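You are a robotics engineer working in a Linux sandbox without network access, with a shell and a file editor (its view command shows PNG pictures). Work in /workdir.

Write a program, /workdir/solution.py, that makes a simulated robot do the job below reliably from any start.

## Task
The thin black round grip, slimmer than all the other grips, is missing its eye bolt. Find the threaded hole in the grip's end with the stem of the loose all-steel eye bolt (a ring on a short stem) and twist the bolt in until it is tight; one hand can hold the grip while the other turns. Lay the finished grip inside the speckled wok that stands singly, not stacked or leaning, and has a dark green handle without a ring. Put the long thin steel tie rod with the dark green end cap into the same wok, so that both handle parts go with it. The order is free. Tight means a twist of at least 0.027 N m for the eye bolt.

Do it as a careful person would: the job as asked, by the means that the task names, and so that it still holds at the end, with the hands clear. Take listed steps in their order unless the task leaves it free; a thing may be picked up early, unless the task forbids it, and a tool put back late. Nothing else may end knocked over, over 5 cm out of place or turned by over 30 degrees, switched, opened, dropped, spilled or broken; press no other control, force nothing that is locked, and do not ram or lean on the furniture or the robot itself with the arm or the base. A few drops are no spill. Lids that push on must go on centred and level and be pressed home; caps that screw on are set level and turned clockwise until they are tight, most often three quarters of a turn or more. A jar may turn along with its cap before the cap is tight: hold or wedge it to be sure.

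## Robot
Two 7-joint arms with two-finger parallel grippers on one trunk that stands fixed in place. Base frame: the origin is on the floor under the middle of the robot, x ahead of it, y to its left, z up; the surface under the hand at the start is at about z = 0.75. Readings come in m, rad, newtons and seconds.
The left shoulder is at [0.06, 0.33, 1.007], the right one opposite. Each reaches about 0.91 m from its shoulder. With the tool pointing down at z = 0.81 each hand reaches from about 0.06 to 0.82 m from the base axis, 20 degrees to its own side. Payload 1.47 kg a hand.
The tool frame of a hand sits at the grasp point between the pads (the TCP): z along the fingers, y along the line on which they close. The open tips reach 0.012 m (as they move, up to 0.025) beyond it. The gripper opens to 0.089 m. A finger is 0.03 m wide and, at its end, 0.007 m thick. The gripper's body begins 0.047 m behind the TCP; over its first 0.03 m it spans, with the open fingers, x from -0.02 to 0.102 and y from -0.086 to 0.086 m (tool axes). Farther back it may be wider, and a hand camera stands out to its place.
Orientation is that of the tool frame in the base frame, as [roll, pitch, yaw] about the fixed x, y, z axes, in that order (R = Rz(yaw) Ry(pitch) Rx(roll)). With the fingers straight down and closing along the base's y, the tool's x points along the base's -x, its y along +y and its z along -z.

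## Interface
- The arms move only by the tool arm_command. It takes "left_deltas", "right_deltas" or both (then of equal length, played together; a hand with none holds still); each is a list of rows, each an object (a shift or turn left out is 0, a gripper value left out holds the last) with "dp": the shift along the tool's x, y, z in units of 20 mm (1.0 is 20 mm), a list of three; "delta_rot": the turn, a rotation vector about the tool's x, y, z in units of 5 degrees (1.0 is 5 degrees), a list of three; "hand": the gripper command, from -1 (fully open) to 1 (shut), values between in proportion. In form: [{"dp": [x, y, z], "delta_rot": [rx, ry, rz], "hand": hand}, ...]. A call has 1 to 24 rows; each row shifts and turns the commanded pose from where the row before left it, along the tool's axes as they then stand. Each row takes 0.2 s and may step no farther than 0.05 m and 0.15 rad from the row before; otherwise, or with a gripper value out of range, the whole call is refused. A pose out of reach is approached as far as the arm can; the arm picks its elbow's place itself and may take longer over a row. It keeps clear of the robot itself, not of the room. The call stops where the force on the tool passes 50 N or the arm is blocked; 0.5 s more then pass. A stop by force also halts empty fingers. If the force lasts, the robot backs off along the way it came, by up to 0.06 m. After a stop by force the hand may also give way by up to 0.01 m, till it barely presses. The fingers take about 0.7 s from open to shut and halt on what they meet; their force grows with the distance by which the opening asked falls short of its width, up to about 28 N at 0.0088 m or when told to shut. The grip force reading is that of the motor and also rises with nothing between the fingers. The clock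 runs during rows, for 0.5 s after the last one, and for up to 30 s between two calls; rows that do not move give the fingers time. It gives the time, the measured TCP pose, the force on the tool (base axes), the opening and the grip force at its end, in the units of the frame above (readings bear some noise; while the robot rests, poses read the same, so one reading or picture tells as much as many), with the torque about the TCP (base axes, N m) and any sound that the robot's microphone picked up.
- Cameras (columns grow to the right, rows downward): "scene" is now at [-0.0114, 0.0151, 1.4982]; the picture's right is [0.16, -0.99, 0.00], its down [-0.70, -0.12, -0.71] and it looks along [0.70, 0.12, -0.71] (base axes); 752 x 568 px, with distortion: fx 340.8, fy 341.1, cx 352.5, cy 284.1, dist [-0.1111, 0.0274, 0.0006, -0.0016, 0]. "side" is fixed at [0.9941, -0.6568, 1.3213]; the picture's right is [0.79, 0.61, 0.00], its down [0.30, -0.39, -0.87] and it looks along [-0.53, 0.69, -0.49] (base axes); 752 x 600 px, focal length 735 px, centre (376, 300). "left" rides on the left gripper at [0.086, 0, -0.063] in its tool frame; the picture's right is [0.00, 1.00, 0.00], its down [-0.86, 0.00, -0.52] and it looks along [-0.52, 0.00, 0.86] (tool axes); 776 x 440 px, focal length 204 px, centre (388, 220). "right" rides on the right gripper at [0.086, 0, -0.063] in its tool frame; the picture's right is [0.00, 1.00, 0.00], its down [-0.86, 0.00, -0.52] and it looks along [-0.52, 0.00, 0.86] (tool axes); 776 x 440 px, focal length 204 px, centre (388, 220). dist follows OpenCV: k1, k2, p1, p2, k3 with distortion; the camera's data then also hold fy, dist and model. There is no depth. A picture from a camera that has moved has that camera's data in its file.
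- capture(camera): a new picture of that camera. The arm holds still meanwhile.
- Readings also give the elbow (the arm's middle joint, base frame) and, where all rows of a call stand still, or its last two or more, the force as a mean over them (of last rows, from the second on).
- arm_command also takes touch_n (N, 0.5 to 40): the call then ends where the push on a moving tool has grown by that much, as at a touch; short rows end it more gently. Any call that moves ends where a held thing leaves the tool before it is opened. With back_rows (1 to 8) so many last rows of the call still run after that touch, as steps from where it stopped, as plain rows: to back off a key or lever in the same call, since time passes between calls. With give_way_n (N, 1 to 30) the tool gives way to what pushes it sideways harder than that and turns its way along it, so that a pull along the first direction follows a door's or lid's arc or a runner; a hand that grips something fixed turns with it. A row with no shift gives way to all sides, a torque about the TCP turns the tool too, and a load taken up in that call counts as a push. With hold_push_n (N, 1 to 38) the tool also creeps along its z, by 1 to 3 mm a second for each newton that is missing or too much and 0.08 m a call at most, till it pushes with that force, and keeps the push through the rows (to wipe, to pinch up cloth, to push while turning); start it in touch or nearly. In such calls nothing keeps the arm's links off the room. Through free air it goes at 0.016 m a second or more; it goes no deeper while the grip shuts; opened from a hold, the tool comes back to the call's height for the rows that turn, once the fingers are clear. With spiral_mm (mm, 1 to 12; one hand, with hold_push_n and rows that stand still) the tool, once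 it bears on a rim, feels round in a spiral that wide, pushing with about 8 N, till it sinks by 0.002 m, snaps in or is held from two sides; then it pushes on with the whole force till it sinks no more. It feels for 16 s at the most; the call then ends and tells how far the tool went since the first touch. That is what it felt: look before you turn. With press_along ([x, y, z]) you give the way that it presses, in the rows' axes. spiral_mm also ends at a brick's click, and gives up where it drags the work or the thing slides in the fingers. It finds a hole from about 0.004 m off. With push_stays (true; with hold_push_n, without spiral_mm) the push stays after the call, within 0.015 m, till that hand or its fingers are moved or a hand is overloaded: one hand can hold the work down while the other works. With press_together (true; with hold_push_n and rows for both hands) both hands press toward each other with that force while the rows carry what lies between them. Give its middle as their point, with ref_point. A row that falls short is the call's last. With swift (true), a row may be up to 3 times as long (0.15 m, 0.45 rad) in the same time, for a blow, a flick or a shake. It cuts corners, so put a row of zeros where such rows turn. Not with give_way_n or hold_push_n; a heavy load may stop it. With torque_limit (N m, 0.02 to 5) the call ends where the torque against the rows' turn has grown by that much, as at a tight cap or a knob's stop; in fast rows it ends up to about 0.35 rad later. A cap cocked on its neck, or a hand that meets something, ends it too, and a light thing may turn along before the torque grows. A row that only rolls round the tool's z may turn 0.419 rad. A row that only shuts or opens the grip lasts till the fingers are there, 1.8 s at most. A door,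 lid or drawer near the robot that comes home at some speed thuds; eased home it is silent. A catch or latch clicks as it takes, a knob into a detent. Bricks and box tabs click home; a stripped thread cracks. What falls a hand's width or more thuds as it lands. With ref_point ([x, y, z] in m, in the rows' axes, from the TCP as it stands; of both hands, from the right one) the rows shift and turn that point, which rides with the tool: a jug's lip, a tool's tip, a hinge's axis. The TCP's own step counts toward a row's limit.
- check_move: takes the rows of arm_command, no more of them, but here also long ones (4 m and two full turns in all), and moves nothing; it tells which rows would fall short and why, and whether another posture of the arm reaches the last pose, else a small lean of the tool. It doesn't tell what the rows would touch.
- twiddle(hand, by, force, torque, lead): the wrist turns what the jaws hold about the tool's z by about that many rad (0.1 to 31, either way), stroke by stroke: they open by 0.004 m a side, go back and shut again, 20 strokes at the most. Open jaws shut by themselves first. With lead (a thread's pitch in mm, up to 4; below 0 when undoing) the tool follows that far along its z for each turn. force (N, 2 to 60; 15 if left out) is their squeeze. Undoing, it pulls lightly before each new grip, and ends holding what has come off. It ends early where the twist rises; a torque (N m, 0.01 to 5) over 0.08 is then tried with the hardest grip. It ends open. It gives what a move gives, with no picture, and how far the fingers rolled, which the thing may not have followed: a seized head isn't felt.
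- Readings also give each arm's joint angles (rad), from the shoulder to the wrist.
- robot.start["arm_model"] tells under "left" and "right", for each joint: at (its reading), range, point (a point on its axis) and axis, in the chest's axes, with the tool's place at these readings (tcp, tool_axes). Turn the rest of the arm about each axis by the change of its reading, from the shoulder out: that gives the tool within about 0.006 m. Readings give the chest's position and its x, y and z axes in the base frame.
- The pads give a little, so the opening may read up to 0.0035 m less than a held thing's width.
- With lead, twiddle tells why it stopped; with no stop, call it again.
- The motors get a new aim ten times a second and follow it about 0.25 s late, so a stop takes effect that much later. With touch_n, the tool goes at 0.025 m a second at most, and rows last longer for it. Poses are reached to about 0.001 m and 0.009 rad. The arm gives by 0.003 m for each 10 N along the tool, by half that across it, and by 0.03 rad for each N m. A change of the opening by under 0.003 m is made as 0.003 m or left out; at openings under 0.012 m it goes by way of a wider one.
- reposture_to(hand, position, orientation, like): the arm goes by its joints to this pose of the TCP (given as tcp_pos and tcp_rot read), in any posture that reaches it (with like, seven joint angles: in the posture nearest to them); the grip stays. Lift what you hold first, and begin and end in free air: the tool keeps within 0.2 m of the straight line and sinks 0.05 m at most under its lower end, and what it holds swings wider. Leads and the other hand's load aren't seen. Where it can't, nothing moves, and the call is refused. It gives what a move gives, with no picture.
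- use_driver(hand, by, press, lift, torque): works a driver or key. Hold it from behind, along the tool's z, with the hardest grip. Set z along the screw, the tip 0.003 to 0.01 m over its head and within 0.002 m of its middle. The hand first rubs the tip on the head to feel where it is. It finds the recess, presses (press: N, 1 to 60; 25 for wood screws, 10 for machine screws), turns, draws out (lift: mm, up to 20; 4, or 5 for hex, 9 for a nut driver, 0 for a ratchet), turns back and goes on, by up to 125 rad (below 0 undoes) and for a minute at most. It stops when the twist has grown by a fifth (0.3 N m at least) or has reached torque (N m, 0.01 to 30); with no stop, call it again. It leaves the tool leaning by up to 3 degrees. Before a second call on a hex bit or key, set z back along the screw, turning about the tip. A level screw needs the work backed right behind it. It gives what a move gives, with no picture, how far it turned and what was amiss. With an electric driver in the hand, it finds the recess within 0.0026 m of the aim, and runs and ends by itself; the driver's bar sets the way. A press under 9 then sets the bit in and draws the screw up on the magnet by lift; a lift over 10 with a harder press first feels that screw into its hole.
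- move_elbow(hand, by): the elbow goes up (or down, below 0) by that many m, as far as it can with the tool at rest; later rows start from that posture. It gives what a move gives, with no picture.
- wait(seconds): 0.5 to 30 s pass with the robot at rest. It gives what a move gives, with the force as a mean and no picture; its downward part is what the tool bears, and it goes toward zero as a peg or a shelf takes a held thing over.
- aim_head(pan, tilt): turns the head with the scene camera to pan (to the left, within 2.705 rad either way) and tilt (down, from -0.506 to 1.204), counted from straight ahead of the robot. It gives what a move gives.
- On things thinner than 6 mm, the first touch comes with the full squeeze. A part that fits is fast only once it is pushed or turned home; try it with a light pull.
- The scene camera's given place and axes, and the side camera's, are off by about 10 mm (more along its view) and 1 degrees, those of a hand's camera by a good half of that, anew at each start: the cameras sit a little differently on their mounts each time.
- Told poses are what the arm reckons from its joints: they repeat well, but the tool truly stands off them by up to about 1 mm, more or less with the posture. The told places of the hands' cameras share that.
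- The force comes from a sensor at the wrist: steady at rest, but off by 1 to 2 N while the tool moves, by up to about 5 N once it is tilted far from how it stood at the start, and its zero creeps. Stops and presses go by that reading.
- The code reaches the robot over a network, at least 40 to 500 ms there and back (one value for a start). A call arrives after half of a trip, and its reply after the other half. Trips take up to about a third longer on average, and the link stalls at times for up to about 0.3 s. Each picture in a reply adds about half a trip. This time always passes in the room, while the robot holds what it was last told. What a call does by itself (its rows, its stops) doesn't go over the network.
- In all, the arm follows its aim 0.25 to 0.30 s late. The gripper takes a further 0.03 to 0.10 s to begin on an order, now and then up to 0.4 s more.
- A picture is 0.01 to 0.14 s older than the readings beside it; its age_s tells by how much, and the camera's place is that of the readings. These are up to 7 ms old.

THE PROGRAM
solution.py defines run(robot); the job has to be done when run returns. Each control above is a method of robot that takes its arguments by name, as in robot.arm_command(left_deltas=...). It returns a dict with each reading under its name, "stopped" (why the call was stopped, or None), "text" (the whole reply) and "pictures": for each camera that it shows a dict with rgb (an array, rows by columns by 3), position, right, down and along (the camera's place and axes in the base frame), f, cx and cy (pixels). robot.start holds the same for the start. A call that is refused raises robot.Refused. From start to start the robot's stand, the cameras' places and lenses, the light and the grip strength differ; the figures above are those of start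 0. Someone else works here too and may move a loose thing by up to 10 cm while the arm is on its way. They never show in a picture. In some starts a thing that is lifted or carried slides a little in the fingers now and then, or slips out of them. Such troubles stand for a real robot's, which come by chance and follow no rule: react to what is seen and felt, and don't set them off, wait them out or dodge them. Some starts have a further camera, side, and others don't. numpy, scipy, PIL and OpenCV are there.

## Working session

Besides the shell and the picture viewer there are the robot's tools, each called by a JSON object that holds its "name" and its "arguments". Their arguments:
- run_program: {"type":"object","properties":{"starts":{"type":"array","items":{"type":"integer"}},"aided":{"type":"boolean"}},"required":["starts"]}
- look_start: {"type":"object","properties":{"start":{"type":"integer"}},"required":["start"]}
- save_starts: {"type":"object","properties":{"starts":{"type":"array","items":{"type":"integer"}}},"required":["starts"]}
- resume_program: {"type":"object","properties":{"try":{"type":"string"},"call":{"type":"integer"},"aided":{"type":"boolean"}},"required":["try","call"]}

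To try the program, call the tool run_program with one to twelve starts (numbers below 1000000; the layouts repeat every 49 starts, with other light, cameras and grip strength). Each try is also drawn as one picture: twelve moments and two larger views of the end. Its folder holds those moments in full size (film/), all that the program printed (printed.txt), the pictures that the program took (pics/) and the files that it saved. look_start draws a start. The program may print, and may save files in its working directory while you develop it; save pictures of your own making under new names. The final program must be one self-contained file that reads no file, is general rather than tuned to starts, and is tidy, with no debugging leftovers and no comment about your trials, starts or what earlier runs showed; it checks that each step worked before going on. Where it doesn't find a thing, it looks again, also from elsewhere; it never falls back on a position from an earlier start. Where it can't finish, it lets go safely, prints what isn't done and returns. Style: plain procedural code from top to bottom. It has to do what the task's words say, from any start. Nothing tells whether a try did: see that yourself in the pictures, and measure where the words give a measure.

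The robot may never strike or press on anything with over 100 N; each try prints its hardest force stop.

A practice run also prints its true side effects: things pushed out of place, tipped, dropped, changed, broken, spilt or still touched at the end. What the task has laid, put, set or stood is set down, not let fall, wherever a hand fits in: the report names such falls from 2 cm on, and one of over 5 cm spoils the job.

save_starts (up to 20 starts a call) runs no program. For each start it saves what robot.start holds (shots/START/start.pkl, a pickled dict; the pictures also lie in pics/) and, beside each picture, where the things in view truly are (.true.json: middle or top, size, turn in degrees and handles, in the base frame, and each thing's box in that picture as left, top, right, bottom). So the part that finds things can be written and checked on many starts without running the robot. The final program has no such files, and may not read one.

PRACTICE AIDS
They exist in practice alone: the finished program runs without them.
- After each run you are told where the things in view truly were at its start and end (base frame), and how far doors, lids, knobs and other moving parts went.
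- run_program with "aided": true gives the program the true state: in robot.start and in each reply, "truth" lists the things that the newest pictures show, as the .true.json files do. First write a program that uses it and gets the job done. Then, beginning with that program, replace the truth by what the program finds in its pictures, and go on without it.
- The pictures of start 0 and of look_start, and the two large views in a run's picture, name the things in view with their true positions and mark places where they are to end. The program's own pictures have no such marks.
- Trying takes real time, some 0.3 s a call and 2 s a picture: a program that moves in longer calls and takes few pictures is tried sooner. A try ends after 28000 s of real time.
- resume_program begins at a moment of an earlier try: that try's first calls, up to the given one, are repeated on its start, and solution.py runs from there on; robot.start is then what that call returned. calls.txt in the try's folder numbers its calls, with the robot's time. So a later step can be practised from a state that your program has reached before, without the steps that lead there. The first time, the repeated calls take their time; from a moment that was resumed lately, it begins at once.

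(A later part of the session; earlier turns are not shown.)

{"name": "run_program", "arguments": {"starts": [0], "aided": true}}

```text
start 0: the program ran to its end; ended at 57 s after 42 calls; force stops 0; side effects: none; picture: runs/003_start0/film.png
truly, at the start (base frame, m): thin round grip middle [0.356, -0.155, 0.761], turned -90.0 degrees; wok top [0.737, 0.048, 0.753], turned -75.0 degrees; handle tie rod middle [0.442, 0.063, 0.764], turned -90.0 degrees; speckled wok middle [0.737, 0.048, 0.794], turned -75.0 degrees; tie rod end cap middle [0.415, 0.063, 0.764], slid to 0.0002 (shut 0.0, open 0.08); eye bolt middle [0.419, -0.06, 0.752], turned -90.0 degrees; eye bolt middle [0.638, -0.288, 0.796], turned -90.0 degrees; eye bolt middle [0.651, -0.239, 0.77], turned -90.0 degrees; eye bolt middle [0.639, -0.338, 0.77], turned -90.0 degrees; eye bolt middle [0.657, -0.305, 0.77], turned -90.0 degrees; thick round grip middle [0.723, -0.288, 0.796], turned -90.0 degrees; patterned rag middle [0.681, -0.122, 0.752], its own corners [[0.613, -0.136, 0.755], [0.62, -0.1, 0.753], [0.744, -0.109, 0.753], [0.738, -0.145, 0.755]], 41% lying open; wok handle middle [0.747, -0.23, 0.793], turned -175.0 degrees; wok handle middle [0.673, 0.279, 0.811], turned -74.0 degrees; eyeless round grip middle [0.72, -0.272, 0.77], turned -90.0 degrees
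truly, at the end (base frame, m): thin round grip middle [0.389, -0.221, 0.761], turned 54.0 degrees; wok top [0.737, 0.048, 0.753], turned -75.0 degrees; handle tie rod middle [0.442, 0.063, 0.764], turned -90.0 degrees; speckled wok middle [0.737, 0.048, 0.794], turned -75.0 degrees; eye bolt middle [0.419, -0.06, 0.752], turned -90.0 degrees; tie rod end cap middle [0.415, 0.063, 0.764], slid to 0.0002 (shut 0.0, open 0.08); eye bolt middle [0.651, -0.239, 0.77], turned -90.0 degrees; eye bolt middle [0.638, -0.288, 0.796], turned -90.0 degrees; patterned rag middle [0.681, -0.122, 0.752], its own corners [[0.613, -0.136, 0.755], [0.62, -0.1, 0.753], [0.744, -0.109, 0.753], [0.738, -0.145, 0.755]], 41% lying open; eye bolt middle [0.657, -0.305, 0.77], turned -90.0 degrees; eyeless round grip middle [0.72, -0.272, 0.77], turned -90.0 degrees; thick round grip middle [0.723, -0.288, 0.796], turned -90.0 degrees; thick round grip middle [0.737, -0.239, 0.77], turned -90.0 degrees; steel tray middle [0.725, -0.288, 0.772], turned -90.0 degrees; bare wok middle [0.72, -0.524, 0.849], turned 108.0 degrees; bare wok middle [0.72, -0.524, 0.842], turned 90.0 degrees
truly, parts that move: tie rod end cap slides from 0 (shut) to 80 (open) mm: 0.2 at the start, 0.2 to 0.2 on the way, 0.2 at the end
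]
left_grip_width: 0.0221
left_finger_force: 0.1
lef
wait left t 40.4 [0.3297, 0.0004, 0.7755] [-3.142, 0.0, 3.14] F [-0.4, -0.1, 0.2] T [0.02, -0.06, 0.01] w 0.0221 0.0 q [1.059, 0.218, -0.168, 2.41, 0.073, 0.517, -2.311] None
still left t 41.4 [0.3297, 0.0004, 0.7755] [-3.142, 0.0, 3.14] F [-0.4, -0.2, 0.3] T [0.02, -0.06, 0.0] w 0.0221 0.1 q [1.059, 0.218, -0.168, 2.41, 0.073, 0.517, -2.311] None
up left t 42.5 [0.3307, -0.0006, 0.7849] [-3.142, 0.0, 3.14] F [-0.3, 0.0, 0.1] T [0.0, -0.05, 0.01] w 0.0221 0.1 q [1.058, 0.195, -0.169, 2.405, 0.063, 0.545, -2.304] None
jaws left t 43.7 [0.3301, -0.0002, 0.7849] [-3.142, 0.0, 3.14] F [-0.2, 0.0, 0.3] T [-0.01, -0.03, 0.0] w 0.006 0.0 q [1.059, 0.194, -0.169, 2.407, 0.063, 0.545, -2.302] None
touch left t 45.6 [0.33, -0.0006, 0.7753] [-3.142, 0.0, 3.14] F [-0.2, 0.1, 0.6] T [0.0, -0.01, 0.0] w 0.006 0.1 q [1.052, 0.22, -0.161, 2.409, 0.07, 0.517, -2.307] stopped in row 5 (left hand): the force on the tool changed by as much as was asked; the commanded pose now lies on the row's line, as far along as the tool got
time: 45.6
left_tcp_pos: [0.33, -0.0006, 0.7753]
left_tcp_rot: [-3.142, 0.0, 3.14]
left_force: [-0.2, 0.1, 0.6]
left_ft_torque: [0.0, -0.01, 0.0]
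left_grip_width: 0.006
left_finger_force: 0.1
left_joi
wait left t 46.9 [0.3301, -0.0006, 0.7753] [-3.142, 0.0, 3.14] F [-0.1, -0.1, 0.2] T [0.02, 0.0, 0.01] w 0.006 0.2 q [1.052, 0.22, -0.161, 2.409, 0.072, 0.517, -2.309] None
still left t 48.0 [0.3301, -0.0006, 0.7753] [-3.142, 0.0, 3.14] F [-0.3, 0.0, -0.1] T [0.0, -0.03, 0.01] w 0.006 0.0 q [1.052, 0.22, -0.161, 2.409, 0.072, 0.517, -2.309] None
up left t 49.0 [0.3301, 0.0001, 0.7847] [3.141, 0.0, -3.134] F [-0.3, 0.0, -0.2] T [0.0, -0.06, 0.02] w 0.006 0.1 q [1.052, 0.194, -0.164, 2.409, 0.061, 0.545, -2.293] None
jaws left t 50.7 [0.3302, 0.0, 0.7847] [3.141, 0.0, -3.134] F [-0.2, -0.2, -0.2] T [0.03, -0.05, 0.02] w 0.0883 0.1 q [1.052, 0.194, -0.164, 2.407, 0.059, 0.545, -2.293] None
up left t 52.0 [0.3301, 0.0003, 0.8198] [3.14, 0.0, 3.14] F [-0.3, -0.1, -0.2] T [0.01, -0.05, 0.01] w 0.0883 0.0 q [1.049, 0.103, -0.164, 2.393, 0.026, 0.649, -2.278] None
up left t 54.0 [0.3097, -0.1552, 0.82] [3.138, -0.002, 3.141] F [0.0, -0.2, 0.2] T [0.02, -0.01, 0.01] w 0.0883 0.0 q [1.175, 0.438, -0.087, 1.906, 0.051, 0.805, -2.082] None
end left t 55.3 [0.3103, -0.1551, 0.7854] [-3.136, 0.0, -3.141] F [-0.1, -0.1, -0.1] T [0.0, -0.01, 0.01] w 0.0883 0.0 q [1.161, 0.497, -0.072, 1.929, 0.056, 0.712, -2.087] None
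```

```bash
cd /workdir; ls runs/* runs/003_start0/pics; head -c 9000 runs/003_start0/printed.txt; head -20 runs/003_start0/calls.txt
```

```text
runs/003_start0:
calls.txt
film
film.png
log.pkl
pics
printed.txt
solution.py

runs/003_start0/pics:
000_left.json
000_left.png
000_right.json
000_right.png
000_scene.json
000_scene.png
000_side.json
000_side.png
004_left.json
004_left.png
010_left.json
010_left.png
049_left.json
049_left.png
050_side.json
050_side.png
052_scene.json
052_scene.png
['Refused', 'start']
park right t 3.0 [0.3503, -0.4193, 1.0498] [-3.141, 0.0, 3.141] F [0.0, 0.0, 0.0] T [0.0, 0.01, 0.0] w 0.0888 0.1 q [1.016, -1.066, -0.771, 2.281, -0.667, 1.731, -2.691] None
time: 3.0
left_tcp_pos: [0.3546, 0.1665, 1.1153]
left_tcp_rot: [-3.141, 0.002, -3.142]
left_force: [-0.4, -0.2, -0.1]
left_ft_torque: [0.02, -0.06, -0.01]
left_grip_width: 0.0888
left_finger_force: 0.1
left_joint angles: [0.916, -0.489, -0.297, 2.053, -0.138, 1.559, -2.487]
left_elbow: [0.0152, 0.4129, 1.289]
right_tcp_pos: [0.3503, -0.4193, 1.0498]
right_tcp_rot: [-3.141, 0.0, 3.141]
right_force: [0.0, 0.0, 0.0]
right_ft_torque: [0.0, 0.01, 0.0]
right_grip_width: 0.0888
right_finger_force: 0.1
right_joint angles: [1.016, -1.066, -0.771, 2.281, -0.667, 1.731, -2.691]
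right_elbow: [-0.0351, -0.552, 1.182]
right joints allow a turn about the tool's z of: [6.283, -1.047]
chest position: [0.0, -0.0001, 1.0071]
chest axes: [[1.0, 0.0, 0.0], [0.0, 1.0, 0.0], [0.0, 0.0, 1.0]]
head pan, tilt: [0.166, 0.787]
dict_keys(['stopped', 'text', 'time', 'left_tcp_pos', 'left_tcp_rot', 'left_force', 'left_ft_torque', 'left_grip_width', 'left_finger_force', 'left_joint angles', 'left_elbow', 'right_tcp_pos', 'right_tcp_rot', 'right_force', 'right_ft_torque', 'right_grip_width', 'right_finger_force', 'right_joint angles', 'right_elbow', "right joints allow a turn about the tool's z of", 'chest position', 'chest axes', 'head pan, tilt', 'truth', 'pictures']) dict_keys([])
over left t 6.3 [0.4193, -0.0602, 0.8506] [-3.141, 0.0, -3.142] F [0.2, 0.0, 0.4] T [0.0, 0.02, 0.01] w 0.0888 0.1 q [0.99, 0.342, -0.176, 1.957, 0.079, 0.85, -2.37] None
time: 6.3
left_tcp_pos: [0.4193, -0.0602, 0.8506]
left_tcp_rot: [-3.141, 0.0, -3.142]
left_force: [0.2, 0.0, 0.4]
left_ft_torque: [0.0, 0.02, 0.01]
left_grip_width: 0.0888
left_finger_force: 0.1
left_joint angles: [0.99, 0.342, -0.176, 1.957, 0.079, 0.85, -2.37]
left_elbow: [0.1478, 0.2122, 1.2661]
right_tcp_pos: [0.3503, -0.4193, 1.0498]
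right_tcp_rot: [-3.141, 0.0, 3.141]
right_force: [0.1, -0.1, -0.1]
right_ft_torque: [0.01, 0.01, 0.0]
right_grip_width: 0.0888
right_finger_force: 0.1
right_joint angles: [1.016, -1.066, -0.771, 2.281, -0.667, 1.731, -2.691]
right_elbow: [-0.0351, -0.552, 1.182]
left joints allow a turn about the tool's z of: [0.698, -5.934]
chest position: [0.0, -0.0001, 1.0071]
chest axes: [[1.0, 0.0, 0.0], [0.0, 1.0, 0.0], [0.0, 0.0, 1.0]]
head pan, tilt: [0.166, 0.787]
taken dict_keys(['stopped', 'text', 'taken', 'truth', 'pictures'])
still left t 7.8 [0.419, -0.0596, 0.85] [-3.141, 0.0, -3.142] F [-0.2, -0.2, 0.1] T [0.03, -0.04, 0.01] w 0.0888 0.0 q [0.99, 0.34, -0.176, 1.962, 0.079, 0.846, -2.37] None
still left t 8.8 [0.419, -0.0596, 0.85] [-3.141, 0.0, -3.142] F [-0.2, 0.0, 0.1] T [0.01, -0.02, 0.01] w 0.0888 0.1 q [0.99, 0.34, -0.176, 1.962, 0.079, 0.846, -2.37] None
still left t 9.9 [0.419, -0.0596, 0.85] [-3.141, 0.0, -3.142] F [-0.2, -0.2, 0.0] T [0.04, -0.02, 0.01] w 0.0888 0.1 q [0.99, 0.34, -0.176, 1.962, 0.079, 0.846, -2.37] None
low left t 11.4 [0.4399, -0.0599, 0.7799] [3.142, -0.002, 3.141] F [0.0, -0.1, 0.3] T [0.01, 0.0, 0.01] w 0.0888 0.1 q [0.969, 0.515, -0.182, 1.93, 0.138, 0.71, -2.436] None
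beside left t 13.3 [0.4187, -0.0, 0.7904] [-3.14, 0.002, 3.142] F [-0.7, -0.2, 0.1] T [0.04, -0.11, 0.01] w 0.0888 0.1 q [0.935, 0.339, -0.194, 2.173, 0.108, 0.635, -2.477] None
beside left t 14.8 [0.3298, -0.0008, 0.7903] [-3.14, 0.004, 3.142] F [-0.1, 0.0, 0.3] T [0.0, 0.0, -0.02] w 0.0888 0.1 q [1.035, 0.178, -0.145, 2.407, 0.045, 0.557, -2.29] None
jaws left t 16.5 [0.3298, -0.0004, 0.7901] [-3.142, 0.0, 3.142] F [0.0, 0.0, 0.0] T [0.0, 0.0, 0.0] w 0.06 0.0 q [1.033, 0.178, -0.145, 2.407, 0.049, 0.559, -2.292] None
touch left t 19.0 [0.3297, -0.0011, 0.7714] [-3.142, 0.0, 3.14] F [-0.3, 0.1, 0.8] T [0.01, -0.02, -0.01] w 0.06 0.3 q [1.08, 0.232, -0.185, 2.409, 0.087, 0.506, -2.32] stopped in row 9 (left hand): the force on the tool changed by as much as was asked; the commanded pose now lies on the row's line, as far along as the tool got
time: 19.0
left_tcp_pos: [0.3297, -0.0011, 0.7714]
left_tcp_rot: [-3.142, 0.0, 3.14]
left_force: [-0.3, 0.1, 0.8]
left_ft_torque: [0.01, -0.02, -0.01]
left_grip_width: 0.06
left_finger_force: 0.3
left
wait left t 20.4 [0.3298, -0.001, 0.7714] [-3.142, 0.0, 3.142] F [-0.4, -0.2, 0.6] T [0.0, -0.02, -0.01] w 0.06 0.4 q [1.08, 0.232, -0.185, 2.409, 0.087, 0.506, -2.32] None
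still left t 21.4 [0.3299, -0.001, 0.7714] [-3.142, 0.0, 3.142] F [-0.4, 0.0, 0.6] T [-0.02, -0.03, 0.0] w 0.06 0.1 q [1.08, 0.232, -0.185, 2.409, 0.087, 0.506, -2.32] None
up left t 22.4 [0.33, 0.0011, 0.7844] [-3.142, 0.0, 3.14] F [-0.1, -0.3, -0.2] T [0.04, -0.02, 0.01] w 0.06 0.1 q [1.079, 0.192, -0.19, 2.412, 0.07, 0.541, -2.309] None
jaws left t 23.9 [0.33, 0.0008, 0.7843] [-3.142, 0.0, 3.142] F [0.2, -0.2, -0.2] T [0.03, 0.02, 0.01] w 0.04 0.0 q [1.079, 0.194, -0.19, 2.41, 0.07, 0.543, -2.309] None
touch left t 25.8 [0.3303, 0.0008, 0.7744] [-3.142, 0.0, 3.142] F [-0.2, 0.3, 1.0] T [-0.01, -0.03, 0.02] w 0.04 0.0 q [1.072, 0.222, -0.182, 2.412, 0.08, 0.513, -2.318] stopped in row 5 (left hand): the force on the tool changed by as much as was asked; the commanded pose now lies on the row's line, as far along as the tool got
time: 25.8
left_tcp_pos: [0.3303, 0.0008, 0.7744]
left_tcp_rot: [-3.142, 0.0, 3.142]
left_force: [-0.2, 0.3, 1.0]
left_ft_torque: [-0.01, -0.03, 0.02]
left_grip_width: 0.04
left_finger_force: 0.0
left
wait left t 27.1 [0.3303, 0.0008, 0.7744] [-3.142, 0.0, 3.142] F [0.1, 0.3, 0.4] T [-0.03, 0.0, 0.01] w 0.04 0.0 q [1.072, 0.222, -0.182, 2.412, 0.08, 0.513, -2.318] None
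still left t 28.2 [0.3303, 0.0008, 0.7744] [-3.142, 0.0, 3.142] F [-0.2, 0.2, 0.5] T [-0.01, -0.04, 0.02] w 0.04 0.1 q [1.072, 0.222, -0.182, 2.412, 0.08, 0.513, -2.318] None
up left t 29.4 [0.3296, -0.0006, 0.7851] [-3.142, 0.0, 3.142] F [-0.2, 0.0, -0.1] T [0.01, -0.03, 0.0] w 0.04 0.0 q [1.073, 0.194, -0.182, 2.407, 0.066, 0.545, -2.306] None
jaws left t 30.7 [0.3295, 0.0002, 0.7849] [-3.142, 0.0, 3.142] F [-0.1, -0.1, -0.2] T [0.01, -0.03, 0.01] w 0.0307 0.0 q [1.073, 0.192, -0.183, 2.41, 0.066, 0.543, -2.306] None
touch left t 32.5 [0.3297, 0.0002, 0.775] [-3.142, 0.0, 3.142] F [-0.1, 0.5, 0.8] T [-0.02, -0.05, 0.02] w 0.0307 0.0 q [1.065, 0.22, -0.175, 2.41, 0.075, 0.517, -2.313] stopped in row 5 (left hand): the force on the tool changed by as much as was asked; the commanded pose now lies on the row's line, as far along as the tool got
time: 32.5
left_tcp_pos: [0.3297, 0.0002, 0.775]
left_tcp_rot: [-3.142, 0.0, 3.142]
left_force: [-0.1, 0.5, 0.8]
left_ft_torque: [-0.02, -0.05, 0.02]
left_grip_width: 0.0307
left_finger_force: 0.0
lef
wait left t 33.8 [0.3296, 0.0, 0.775] [-3.142, 0.0, 3.142] F [-0.1, 0.1, 0.3] T [0.01, -0.04, 0.02] w 0.0307 0.1 q [1.065, 0.22, -0.173, 2.41, 0.077, 0.515, -2.313] None
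still left t 34.9 [0.3296, 0.0, 0.775] [-3.142, 0.0, 3.142] F [-0.2, 0.1, 0.3] T [0.0, -0.02, 0.01] w 0.0307 0.0 q [1.065, 0.22, -0.173, 2.41, 0.077, 0.515, -2.313] None
up left t 36.0 [0.3296, -0.0005, 0.7852] [-3.142, 0.0, 3.14] F [-0.4, -0.1, -0.1] T [0.02, -0.06, 0.01] w 0.0307 0.1 q [1.066, 0.194, -0.175, 2.407, 0.065, 0.545, -2.304] None
jaws left t 37.2 [0.3297, -0.0006, 0.7852] [-3.142, 0.0, 3.14] F [-0.3, -0.1, -0.5] T [0.02, -0.05, 0.01] w 0.0221 0.1 q [1.066, 0.194, -0.175, 2.407, 0.065, 0.545, -2.304] None
touch left t 39.1 [0.3297, 0.0005, 0.7755] [-3.142, 0.0, 3.142] F [-0.4, 0.0, 0.4] T [0.03, -0.06, 0.01] w 0.0221 0.1 q [1.058, 0.218, -0.168, 2.41, 0.073, 0.517, -2.311] stopped in row 6 (left hand): the force on the tool changed by as much as was asked; the commanded pose now lies on the row's line, as far along as the tool got
time: 39.1
left_tcp_pos: [0.3297, 0.0005, 0.7755]
left_tcp_rot: [-3.142, 0.0, 3.142]
left_force: [-0.4, 0.0, 0.4]
left_ft_torque: [0.03, -0.06, 0.01]
left_grip_width: 0.0221
left_finger_force: 0.1
lef
wait left t 40.4 [0.3297, 0.0004, 0.7755] [-3.142, 0.0, 3.14] F [-0.4, -0.1, 0.2] T [0.02, -0.06, 0.01] w 0.0221 0.0 q [1.059, 0.218, -0.168, 2.41, 0.073, 0.517, -2.311] None
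still left t 41.4 [0.3297, 0.0004, 0.7755] [-3.142, 0.0, 3.14] F [-0.4, -0.2, 0.3] T [0.02, -0.06, 0.0] w 0.0221 0.1 q [1.059, 0.218, -0.168, 2.41, 0.073, 0.517, -2.311] None
up left t 42.5 [0.3307, -0.0006, 0.7849] [-3.142, 0.0, 3.14] F [-0.3, 0.0, 0.1] T [0.0, -0.05, 0.01] w 0.0221 0.1 q [1.058, 0.195, -0.169, 2.405, 0.063, 0.545, -2.304] None
jaws left t 43.7 [0.3301, -0.0002, 0.7849] [-3.142, 0.0, 3.14] F [-0.2, 0.0, 0.3] T [-0.01, -0.03, 0.0] w 0.006 0.0 q [1.059, 0.194, -0.169, 2.407, 0.063, 0.545, -2.302] None
touch left t 45.6 [0.33, -0.0006, 0.7753] [-3.142, 0.0, 3.14] F [-0.2, 0.1, 0.6] T [0.0, -0.01, 0.0] w 0.006 0.1 q [1.052, 0.22, -0.161, 2.409, 0.07, 0.517, -2.307] stopped in row 5 (left hand): the force on the tool changed by as much as was asked; the commanded pose now lies on the row's line, as far along as the tool got
time: 45.6
left_tcp_pos: [0.33, -0.0006, 0.7753]
1 3.0 s arm_command
2 6.3 s arm_command
3 6.5 s capture
4 7.8 s arm_command
5 8.8 s arm_command
6 9.9 s arm_command
7 11.4 s arm_command
8 11.7 s capture
9 13.3 s arm_command
10 14.8 s arm_command
11 16.5 s arm_command
12 19.0 s arm_command
13 20.4 s wait
14 21.4 s arm_command
15 22.4 s arm_command
16 23.9 s arm_command
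17 25.8 s arm_command
18 27.1 s wait
19 28.2 s arm_command
20 29.4 s arm_command
```

View /workdir/runs/003_start0/film.png

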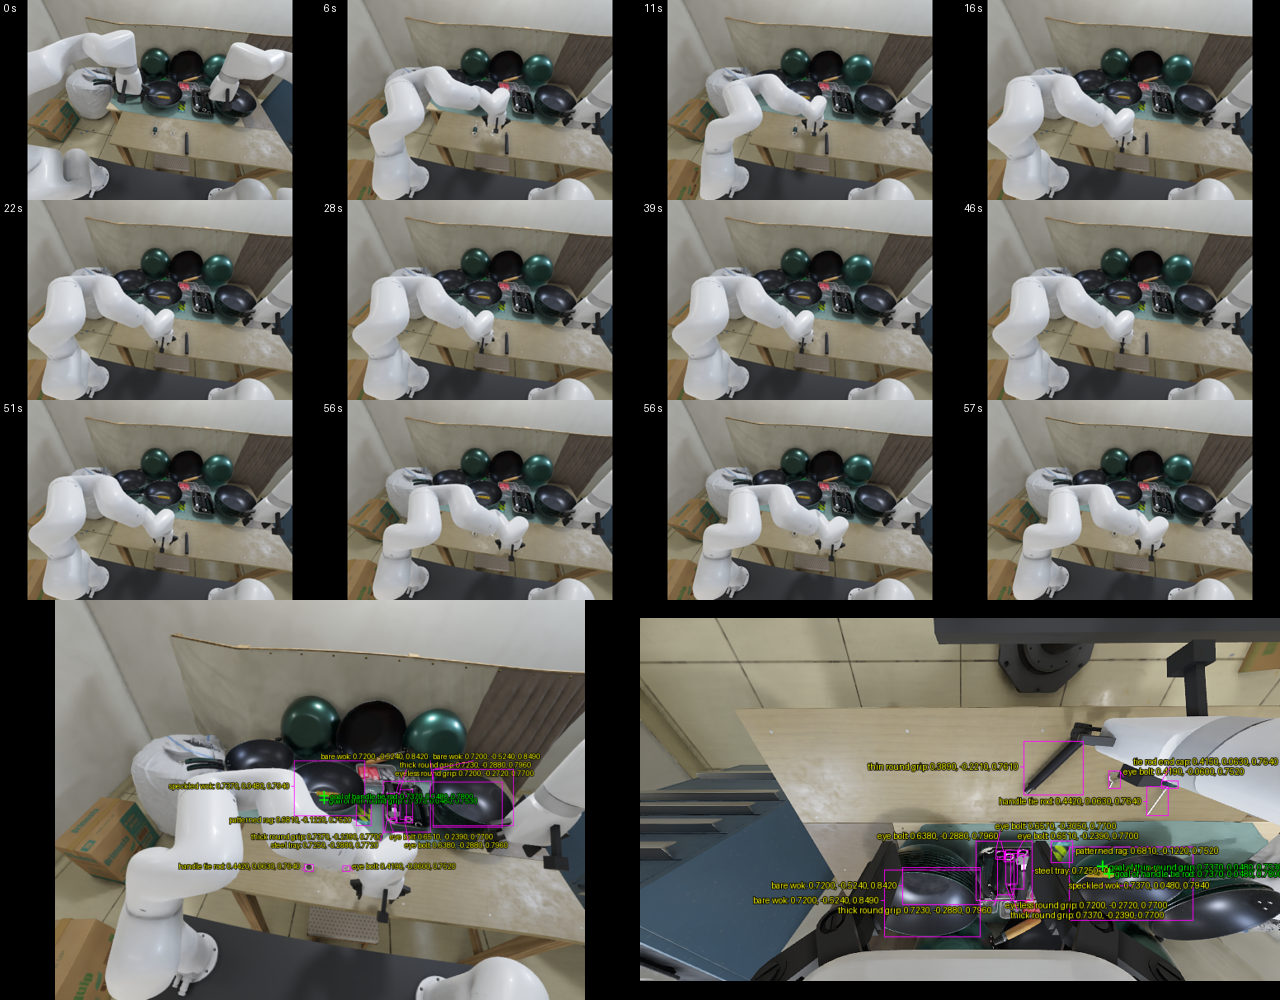

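```bash
cd /workdir; python3 -c "
import cv2,numpy as np
ims=[cv2.imread(f'runs/003_start0/pics/{n}_left.png') for n in ('004','010','049')]
cv2.imwrite('view/a.png',cv2.resize(np.vstack(ims[1:]),None,fx=1.7,fy=1.7,interpolation=cv2.INTER_CUBIC))"; cat runs/003_start0/pics/010_left.json
```

```text
{"position": [0.3529, -0.0597, 0.8433], "right": [-0.0024, 1.0, -0.0013], "down": [0.8567, 0.0027, 0.5159], "along": [0.5159, 0.0001, -0.8567], "f": 204.2, "cx": 388.0, "cy": 220.0, "age_s": 0.048}
```

View /workdir/view/a.png

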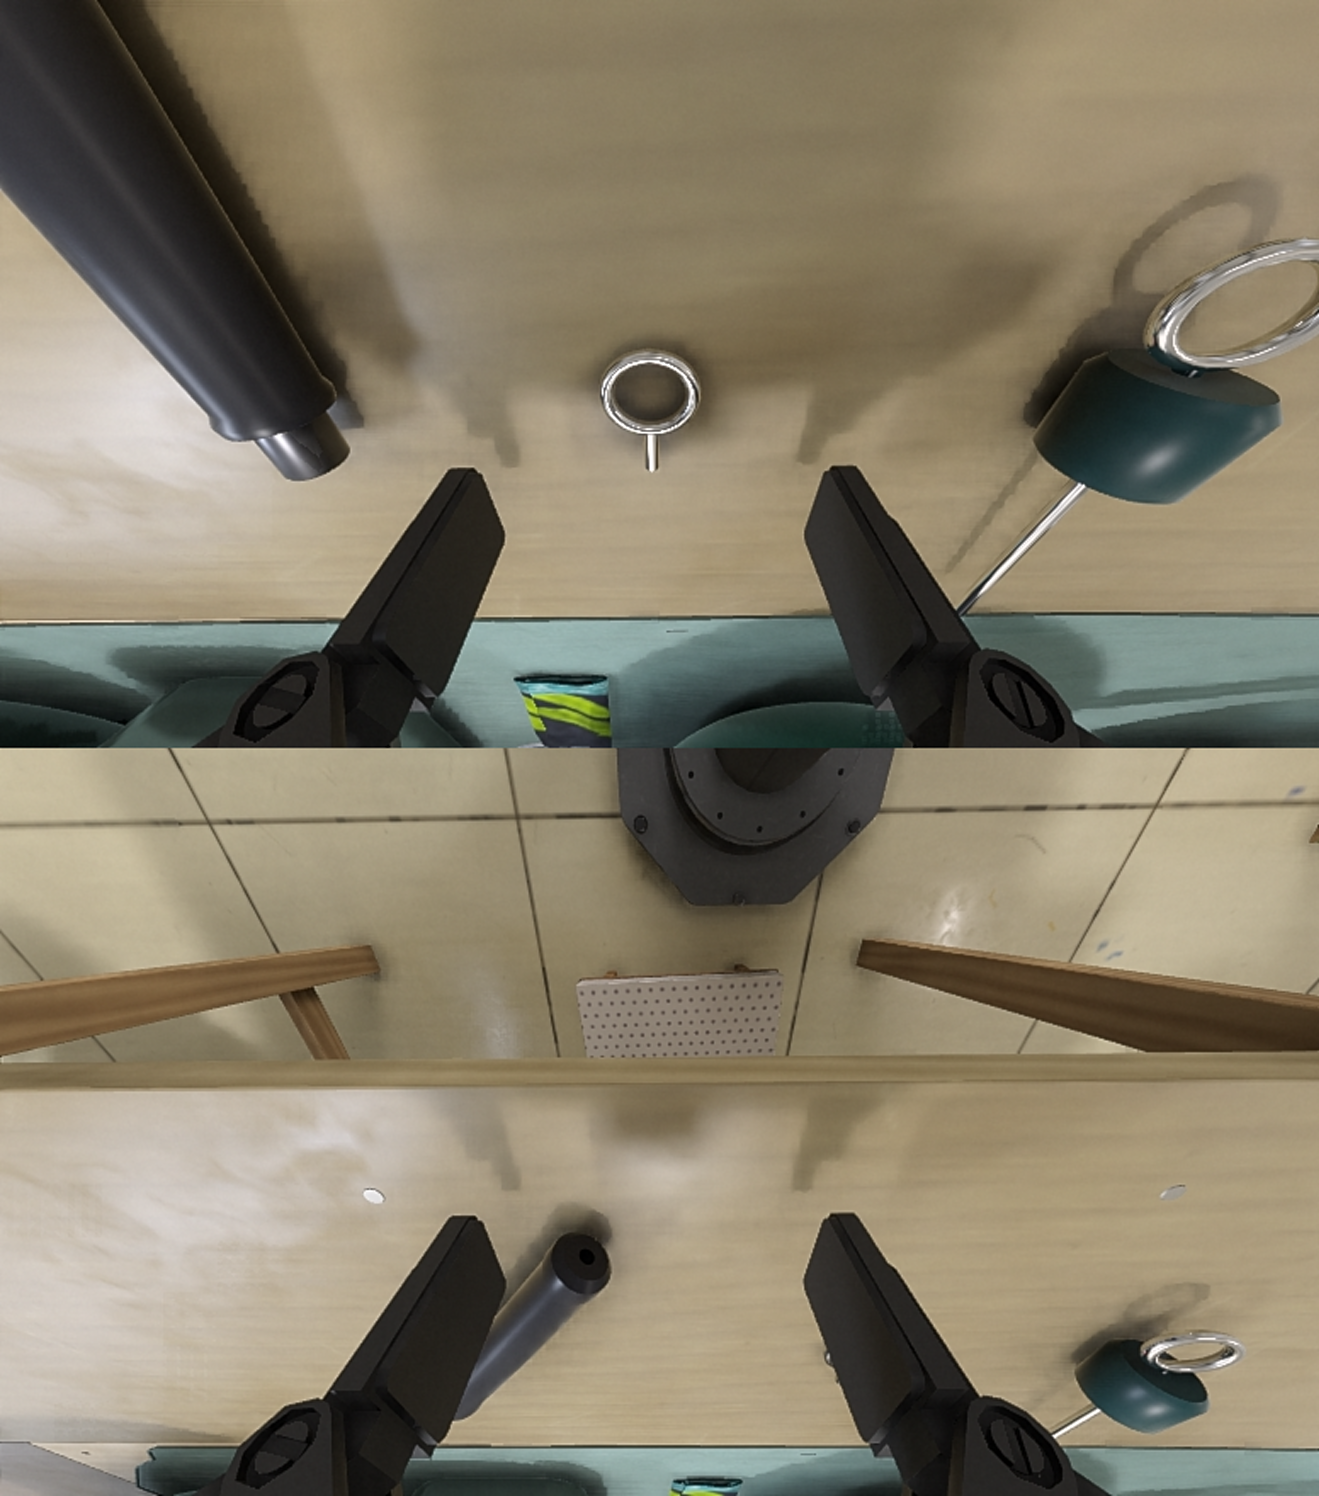

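```bash
cd /workdir; cat > dev/kin.py <<'E'
import pickle,numpy as np
from scipy.spatial.transform import Rotation as Ro
from scipy.optimize import least_squares
np.set_printoptions(precision=3,suppress=True,linewidth=200)
st=pickle.load(open('/workdir/shots/0/start.pkl','rb'))
C=np.array(st['chest position'])
def fk(h,q):
    m=st['arm_model'][h];R=np.eye(3);t=np.zeros(3);pts=[]
    for a,p,ax,qq in zip(m['at'],m['point'],m['axis'],q):
        p=np.array(p);pts.append(R@p+t+C)
        Rj=Ro.from_rotvec(np.array(ax)/np.linalg.norm(ax)*(qq-a)).as_matrix()
        t=t+R@(p-Rj@p);R=R@Rj
    return R@np.array(m['tcp'])+t+C,R@np.array(m['tool_axes']).T,np.array(pts)
def ik(h,p,R,q0,w=1e-3):
    m=st['arm_model'][h];lo,hi=np.array(m['range']).T
    def f(q):
        a,B,_=fk(h,q);return np.r_[a-p,0.2*Ro.from_matrix(R.T@B).as_rotvec(),w*(q-q0)]
    s=least_squares(f,np.clip(q0,lo+.01,hi-.01),bounds=(lo,hi));return s.x,np.linalg.norm(s.fun[:6])
if __name__=='__main__':
    print(fk('left',[0.99, 0.342, -0.176, 1.957, 0.079, 0.85, -2.37]))
    rng=np.random.default_rng(0)
    for az in(-90,-70,-45):
        z=np.array([np.cos(np.radians(az)),np.sin(np.radians(az)),0]);x=np.array([0,0,1.]);R=np.c_[x,np.cross(z,x),z]
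        print('az',az)
        for k in range(8):
            q0=np.array([0.9,0,0,1.8,0,1,0])+rng.normal(size=7)*[.5,.3,.5,.3,2,1,2]
            q,e=ik('left',np.array([0.42,-0.04,0.89]),R,q0)
            if e<1e-3:print(q,fk('left',q)[2][[3,4]].ravel())
E
python3 dev/kin.py
```

```text
(array([ 0.419, -0.06 ,  0.851]), array([[-1.   ,  0.   , -0.001],
       [ 0.   ,  1.   ,  0.   ],
       [ 0.001,  0.   , -1.   ]]), array([[ 0.06 ,  0.33 ,  1.007],
       [ 0.06 ,  0.33 ,  1.007],
       [ 0.114,  0.248,  1.283],
       [ 0.148,  0.212,  1.266],
       [ 0.365, -0.007,  1.098],
       [ 0.365, -0.007,  1.098],
       [ 0.419, -0.06 ,  1.   ]]))
az -90
[ 0.512  0.939 -0.197  2.064 -1.156 -1.658  0.199] [0.298 0.208 1.139 0.435 0.207 0.816]
[ 0.544  0.413 -0.197  2.381  1.939  1.516 -2.783] [0.206 0.253 1.255 0.393 0.207 0.961]
[ 0.515  0.411 -0.167  2.381  1.933  1.506 -2.787] [0.208 0.256 1.255 0.394 0.207 0.961]
[ 2.486 -1.461 -2.15   2.056 -2.033 -0.579  0.233] [0.32  0.475 1.011 0.437 0.207 0.816]
[ 0.512  0.939 -0.197  2.064 -1.155 -1.658  0.199] [0.298 0.208 1.139 0.435 0.207 0.816]
az -70
[ 0.543  0.851 -0.068  2.363 -0.726 -1.658 -0.009] [0.28  0.201 1.161 0.335 0.192 0.814]
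[ 0.547  0.283 -0.048  2.588  2.404  1.377 -2.951] [0.174 0.263 1.274 0.322 0.187 0.965]
[ 0.508  0.283 -0.011  2.587  2.4    1.37  -2.957] [0.176 0.266 1.274 0.322 0.187 0.965]
[ 2.051  1.325 -1.215  2.666 -3.036  1.813 -1.963] [-0.03   0.051  1.061  0.27   0.168  0.919]
[ 2.127  1.53  -1.197  2.658 -2.869  1.773 -1.782] [-0.054  0.055  1.     0.266  0.167  0.906]
[ 1.363  0.41  -0.823  2.616  2.535  1.551 -2.764] [0.128 0.192 1.262 0.309 0.182 0.961]
[ 0.484  0.848 -0.01   2.369 -0.746 -1.632 -0.046] [0.285 0.212 1.162 0.332 0.191 0.814]
[ 0.321  0.288  0.171  2.582  2.38   1.336 -2.988] [0.183 0.279 1.273 0.325 0.188 0.965]
az -45
[-0.135  0.355  0.864  2.688  3.054  1.331  2.894] [0.198 0.308 1.27  0.259 0.148 0.964]
[ 1.447  0.27  -0.593  2.688 -3.054  1.331 -3.012] [0.104 0.214 1.278 0.239 0.128 0.965]
[-0.133  0.354  0.863  2.688  3.054  1.331  2.895] [0.198 0.308 1.27  0.259 0.148 0.964]
[-0.013  1.156  0.837  2.507 -0.276 -1.658 -0.808] [0.343 0.295 1.093 0.207 0.096 0.838]
[ 1.541  1.072 -0.741  2.507  0.275 -1.658  0.688] [0.104 0.055 1.113 0.28  0.169 0.831]
```

```bash
cd /workdir; cat > dev/lib1.py <<'E'
import pickle, time
import numpy as np, cv2
from scipy.spatial.transform import Rotation as Ro
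np.set_printoptions(precision=4, suppress=True, linewidth=200)
S = {}
AIM = {}
LOG = []
def keep(r, tag=''):
    S['r'] = r
    LOG.append((tag, {k: v for k, v in r.items() if k != 'pictures'}, r.get('pictures', {})))
    return r
def begin(robot):
    S['robot'] = robot; keep(robot.start, 'start')
    for h in ('left', 'right'): AIM[h] = pose(h)
def dump():
    pickle.dump(LOG, open('log.pkl', 'wb'))
def pose(h):
    r = S['r']
    return np.array(r[h + '_tcp_pos']), Ro.from_euler('xyz', r[h + '_tcp_rot']).as_matrix()
def down(yaw):
    c, s = np.cos(yaw), np.sin(yaw)
    return np.array([[c, s, 0], [s, -c, 0], [0, 0, -1.0]])
def level(az):
    z = np.array([np.cos(az), np.sin(az), 0]); x = np.array([0, 0, 1.0])
    return np.c_[x, np.cross(z, x), z]
def rz(a): return Ro.from_rotvec([0, 0, a]).as_matrix()
def rows_to(p0, R0, p1, R1, step=0.03, turn=0.12, n=None):
    rv = Ro.from_matrix(R0.T @ R1).as_rotvec()
    if n is None:
        n = max(1, int(np.ceil(np.linalg.norm(p1 - p0) / step)), int(np.ceil(np.linalg.norm(rv) / turn)))
    rows = []
    for k in range(n):
        Rk = R0 @ Ro.from_rotvec(rv * k / n).as_matrix()
        rows.append({'dp': (Rk.T @ (p1 - p0) / n / 0.02).tolist(), 'delta_rot': (rv / n / np.radians(5)).tolist()})
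    return rows
def show(h, tag=''):
    r = S['r']; p, R = pose(h)
    print(tag, h, 't', r['time'], r[h + '_tcp_pos'], 'e', np.round((p - AIM[h][0]) * 1e3, 1), np.round(Ro.from_matrix(R @ AIM[h][1].T).as_rotvec(), 3), 'F', r[h + '_force'], 'T', r[h + '_ft_torque'], 'w', r[h + '_grip_width'], r[h + '_finger_force'], 'q', np.round(r[h + '_joint angles'], 2), r.get('stopped'))
    extra = [l for l in r['text'].split('\n') if not l.startswith(('left_', 'right_', 'time', 'chest', 'head', 'left joints', 'right joints', 'stopped'))]
    if extra: print('    ', extra)
def send(h, rows, tag='', **kw):
    for i in range(0, len(rows), 24):
        r = keep(S['robot'].arm_command(**{h + '_deltas': rows[i:i + 24]}, **kw), tag)
        if r['stopped']: break
    return r
def move(h, p=None, R=None, tag='', step=0.03, turn=0.12, **kw):
    p0, R0 = AIM[h]
    p = p0 if p is None else np.array(p, float); R = R0 if R is None else R
    r = send(h, rows_to(p0, R0, p, R, step, turn), tag, **kw)
    AIM[h] = p, R
    show(h, tag)
    if r['stopped']:
        m = pose(h)
        d = p - p0
        if 'touch_n' in kw: AIM[h] = p0 + d * ((m[0] - p0) @ d) / (d @ d), R
        else: AIM[h] = m
    return r
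def jaws(h, w, tag='jaws'):
    r = send(h, [{'hand': float(np.clip(1 - 2 * w / 0.089, -1, 1))}], tag); show(h, tag); return r
def snap(c, tag=''):
    r = S['robot'].capture(camera=c)
    LOG.append((tag, {k: v for k, v in r.items() if k != 'pictures'}, r.get('pictures', {})))
    S['seen'] = r
    return r['pictures'][c]
def truth(name, r=None):
    t = (r or S.get('seen') or S['robot'].start)['truth']
    t = t['things'] if isinstance(t, dict) else t
    return [x for x in t if x['name'] == name]
def loose_bolt():
    return min(truth('eye bolt'), key=lambda t: t['centre'][0])
E
cat > dev/e2.py <<'E'
def run(robot):
    begin(robot)
    try:
        D = down(np.pi)
        move('right', [0.35, -0.35, 1.05], D, 'park')
        b = loose_bolt(); c = np.array(b['centre'])
        move('left', c + [0.02, 0, 0.07], D, 'over'); jaws('left', 0.045); snap('left', 'bolt')
        b = loose_bolt(); print(b); c = np.array(b['centre']); a = np.radians(b['yaw'] + 90); u = np.array([np.cos(a), np.sin(a), 0])
        ring = c - u * 0.006
        R = down(a + np.pi)
        p = ring + u * 0.009
        move('left', [p[0], p[1], 0.785], R, 'low')
        move('left', [p[0], p[1], 0.765], R, 'touch', step=0.002, touch_n=2)
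        move('left', AIM['left'][0] + [0, 0, 0.0015], R, 'up'); snap('left', 'around')
        zt = pose('left')[0][2]
        jaws('left', 0.0); show('left')
        move('left', AIM['left'][0] + [0, 0, 0.03], R, 'lift', step=0.01); snap('left', 'held'); print(loose_bolt())
        move('left', [0.42, -0.02, 0.90], None, 'lift')
        L = level(np.radians(-100))
        move('left', [0.42, -0.02, 0.90], L, 'level'); snap('left', 'level'); print(loose_bolt()); snap('side')
        pa, Ra = pose('left')
        ringp = pa + Ra @ [0.009, 0, zt - 0.7525]
        B = down(np.radians(-10))
        move('right', [0.35, -0.3, 1.05], down(np.radians(90)), 'turn')
        move('right', [0.35, -0.3, 1.05], B, 'turn')
        jaws('right', 0.02)
        move('right', ringp + [0, 0, 0.09], B, 'above')
        move('right', ringp + [0, 0, 0.05], B, 'above'); snap('left', 'ho'); snap('right', 'ho'); snap('side')
        move('right', ringp + [0, 0, 0.0155 - 0.007 + 0.0255], B, 'down', step=0.003, touch_n=2); snap('left', 'ho'); snap('right', 'ho'); snap('side')
    finally:
        dump()
E
cat dev/lib1.py dev/e2.py > solution.py
```

```text
(no output)
```

{"name": "run_program", "arguments": {"starts": [0], "aided": true}}

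```text
start 0: the program ran to its end; ended at 41 s after 27 calls; force stops 0; side effects: grip/cap is still touched; picture: runs/004_start0/film.png
truly, at the start (base frame, m): thin round grip middle [0.356, -0.155, 0.761], turned -90.0 degrees; wok top [0.737, 0.048, 0.753], turned -75.0 degrees; handle tie rod middle [0.442, 0.063, 0.764], turned -90.0 degrees; speckled wok middle [0.737, 0.048, 0.794], turned -75.0 degrees; tie rod end cap middle [0.415, 0.063, 0.764], slid to 0.0002 (shut 0.0, open 0.08); eye bolt middle [0.419, -0.06, 0.752], turned -90.0 degrees; eye bolt middle [0.638, -0.288, 0.796], turned -90.0 degrees; eye bolt middle [0.651, -0.239, 0.77], turned -90.0 degrees; eye bolt middle [0.639, -0.338, 0.77], turned -90.0 degrees; eye bolt middle [0.657, -0.305, 0.77], turned -90.0 degrees; thick round grip middle [0.723, -0.288, 0.796], turned -90.0 degrees; patterned rag middle [0.681, -0.122, 0.752], its own corners [[0.613, -0.136, 0.755], [0.62, -0.1, 0.753], [0.744, -0.109, 0.753], [0.738, -0.145, 0.755]], 41% lying open; wok handle middle [0.747, -0.23, 0.793], turned -175.0 degrees; wok handle middle [0.673, 0.279, 0.811], turned -74.0 degrees; eyeless round grip middle [0.72, -0.272, 0.77], turned -90.0 degrees
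truly, at the end (base frame, m): thin round grip middle [0.356, -0.155, 0.761], turned -90.0 degrees; wok top [0.737, 0.048, 0.753], turned -75.0 degrees; handle tie rod middle [0.442, 0.063, 0.764], turned -90.0 degrees; speckled wok middle [0.737, 0.048, 0.794], turned -75.0 degrees; eye bolt middle [0.416, -0.042, 0.903], turned -10.0 degrees; tie rod end cap middle [0.415, 0.063, 0.764], slid to 0.0002 (shut 0.0, open 0.08); patterned rag middle [0.681, -0.122, 0.752], its own corners [[0.613, -0.136, 0.755], [0.62, -0.1, 0.753], [0.744, -0.109, 0.753], [0.738, -0.145, 0.755]], 41% lying open; eye bolt middle [0.651, -0.239, 0.77], turned -90.0 degrees; screwdriver middle [0.742, 0.077, 0.773], turned 6.0 degrees; eye bolt middle [0.638, -0.288, 0.796], turned -90.0 degrees; eye bolt middle [0.657, -0.305, 0.77], turned -90.0 degrees; screw middle [0.772, -0.131, 0.762], turned -91.0 degrees; nut middle [0.767, -0.148, 0.756], turned -87.0 degrees; nut middle [0.763, -0.167, 0.757], turned -71.0 degrees; nut middle [0.767, -0.156, 0.757], turned -74.0 degrees; screw middle [0.775, -0.147, 0.762], turned 108.0 degrees
truly, parts that move: tie rod end cap slides from 0 (shut) to 80 (open) mm: 0.2 at the start, 0.2 to 0.2 on the way, 0.2 at the end
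 [0.422, -0.0596, 0.7747] e [ 0.   0.4 -0.6] [-0.001  0.    -0.001] F [-0.1, 0.1, 0.0] T [-0.01, -0.02, 0.01] w 0.0444 0.1 q [ 1.    0.49 -0.18  1.99  0.14  0.68 -2.42] None
jaws left t 13.5 [0.4222, -0.0597, 0.7757] e [0.2 0.3 0.4] [-0.001  0.    -0.001] F [0.1, -0.3, 1.8] T [0.0, 0.0, 0.01] w 0.0288 27.5 q [ 1.    0.49 -0.19  1.99  0.14  0.68 -2.42] None
 left t 13.5 [0.4222, -0.0597, 0.7757] e [0.2 0.3 0.4] [-0.001  0.    -0.001] F [0.1, -0.3, 1.8] T [0.0, 0.0, 0.01] w 0.0288 27.5 q [ 1.    0.49 -0.19  1.99  0.14  0.68 -2.42] None
lift left t 15.2 [0.4217, -0.0597, 0.8052] e [-0.3  0.3 -0.1] [-0.001  0.    -0.001] F [-0.3, -0.2, -0.4] T [0.04, -0.05, 0.01] w 0.0288 28.3 q [ 1.    0.43 -0.19  1.98  0.12  0.74 -2.4 ] None
{'name': 'eye bolt', 'centre': [0.419, -0.059, 0.782], 'size': [0.031, 0.006, 0.043], 'yaw': -90.0, 'tilt': 90, 'foot_top_z': [0.779, 0.785]}
lift left t 17.3 [0.4205, -0.0195, 0.9005] e [0.5 0.5 0.5] [ 0.    -0.002 -0.001] F [-0.5, 0.2, -0.1] T [-0.03, -0.09, 0.0] w 0.0288 27.8 q [ 0.97  0.18 -0.21  2.02  0.04  0.94 -2.4 ] None
level left t 21.5 [0.4203, -0.0194, 0.9006] e [0.3 0.6 0.6] [0.002 0.003 0.002] F [-0.1, 0.0, -0.1] T [-0.02, 0.0, 0.03] w 0.0288 28.1 q [ 0.42  0.44 -0.16  2.27  1.69  1.59 -2.7 ] None
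{'name': 'eye bolt', 'centre': [0.416, -0.042, 0.902], 'size': [0.031, 0.006, 0.043], 'yaw': -10.0, 'tilt': 1, 'foot_top_z': [0.881, 0.924]}
turn right t 26.1 [0.3506, -0.3, 1.0499] e [ 0.6  0.  -0.1] [ 0.     0.003 -0.002] F [0.2, -0.3, 0.0] T [0.04, 0.03, 0.0] w 0.0888 0.1 q [ 0.71 -0.73 -0.43  2.36 -0.28  1.47 -1.16] None
turn right t 30.0 [0.3501, -0.3002, 1.05] e [ 0.1 -0.2  0. ] [ 0.001  0.002 -0.001] F [-0.1, -0.3, 0.0] T [0.04, 0.0, 0.0] w 0.0888 0.0 q [ 0.26 -0.65 -0.11  2.37 -0.07  1.42  0.35] None
jaws right t 31.6 [0.3501, -0.3, 1.05] e [0.1 0.  0. ] [0.001 0.002 0.001] F [0.1, -0.1, 0.0] T [0.02, 0.01, -0.01] w 0.0196 0.0 q [ 0.26 -0.65 -0.11  2.37 -0.07  1.42  0.35] None
above right t 34.5 [0.4176, -0.0411, 1.0002] e [1.1 0.2 0.6] [0.001 0.004 0.001] F [0.1, 0.0, -0.1] T [0.0, 0.01, 0.0] w 0.0196 0.0 q [ 0.41 -0.05  0.26  2.    0.02  1.19  0.84] None
above right t 35.7 [0.4173, -0.0417, 0.9604] e [ 0.8 -0.4  0.8] [0.001 0.004 0.001] F [0.3, 0.0, 0.3] T [0.01, 0.05, 0.0] w 0.0196 0.1 q [ 0.41 -0.02  0.26  2.09  0.01  1.08  0.84] None
down right t 39.1 [0.4173, -0.0417, 0.9438] e [ 0.8 -0.4  0.2] [0.001 0.004 0.001] F [0.1, 0.1, 0.0] T [-0.02, 0.02, 0.01] w 0.0196 0.0 q [ 0.41 -0.01  0.26  2.12  0.    1.03  0.85] None
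```

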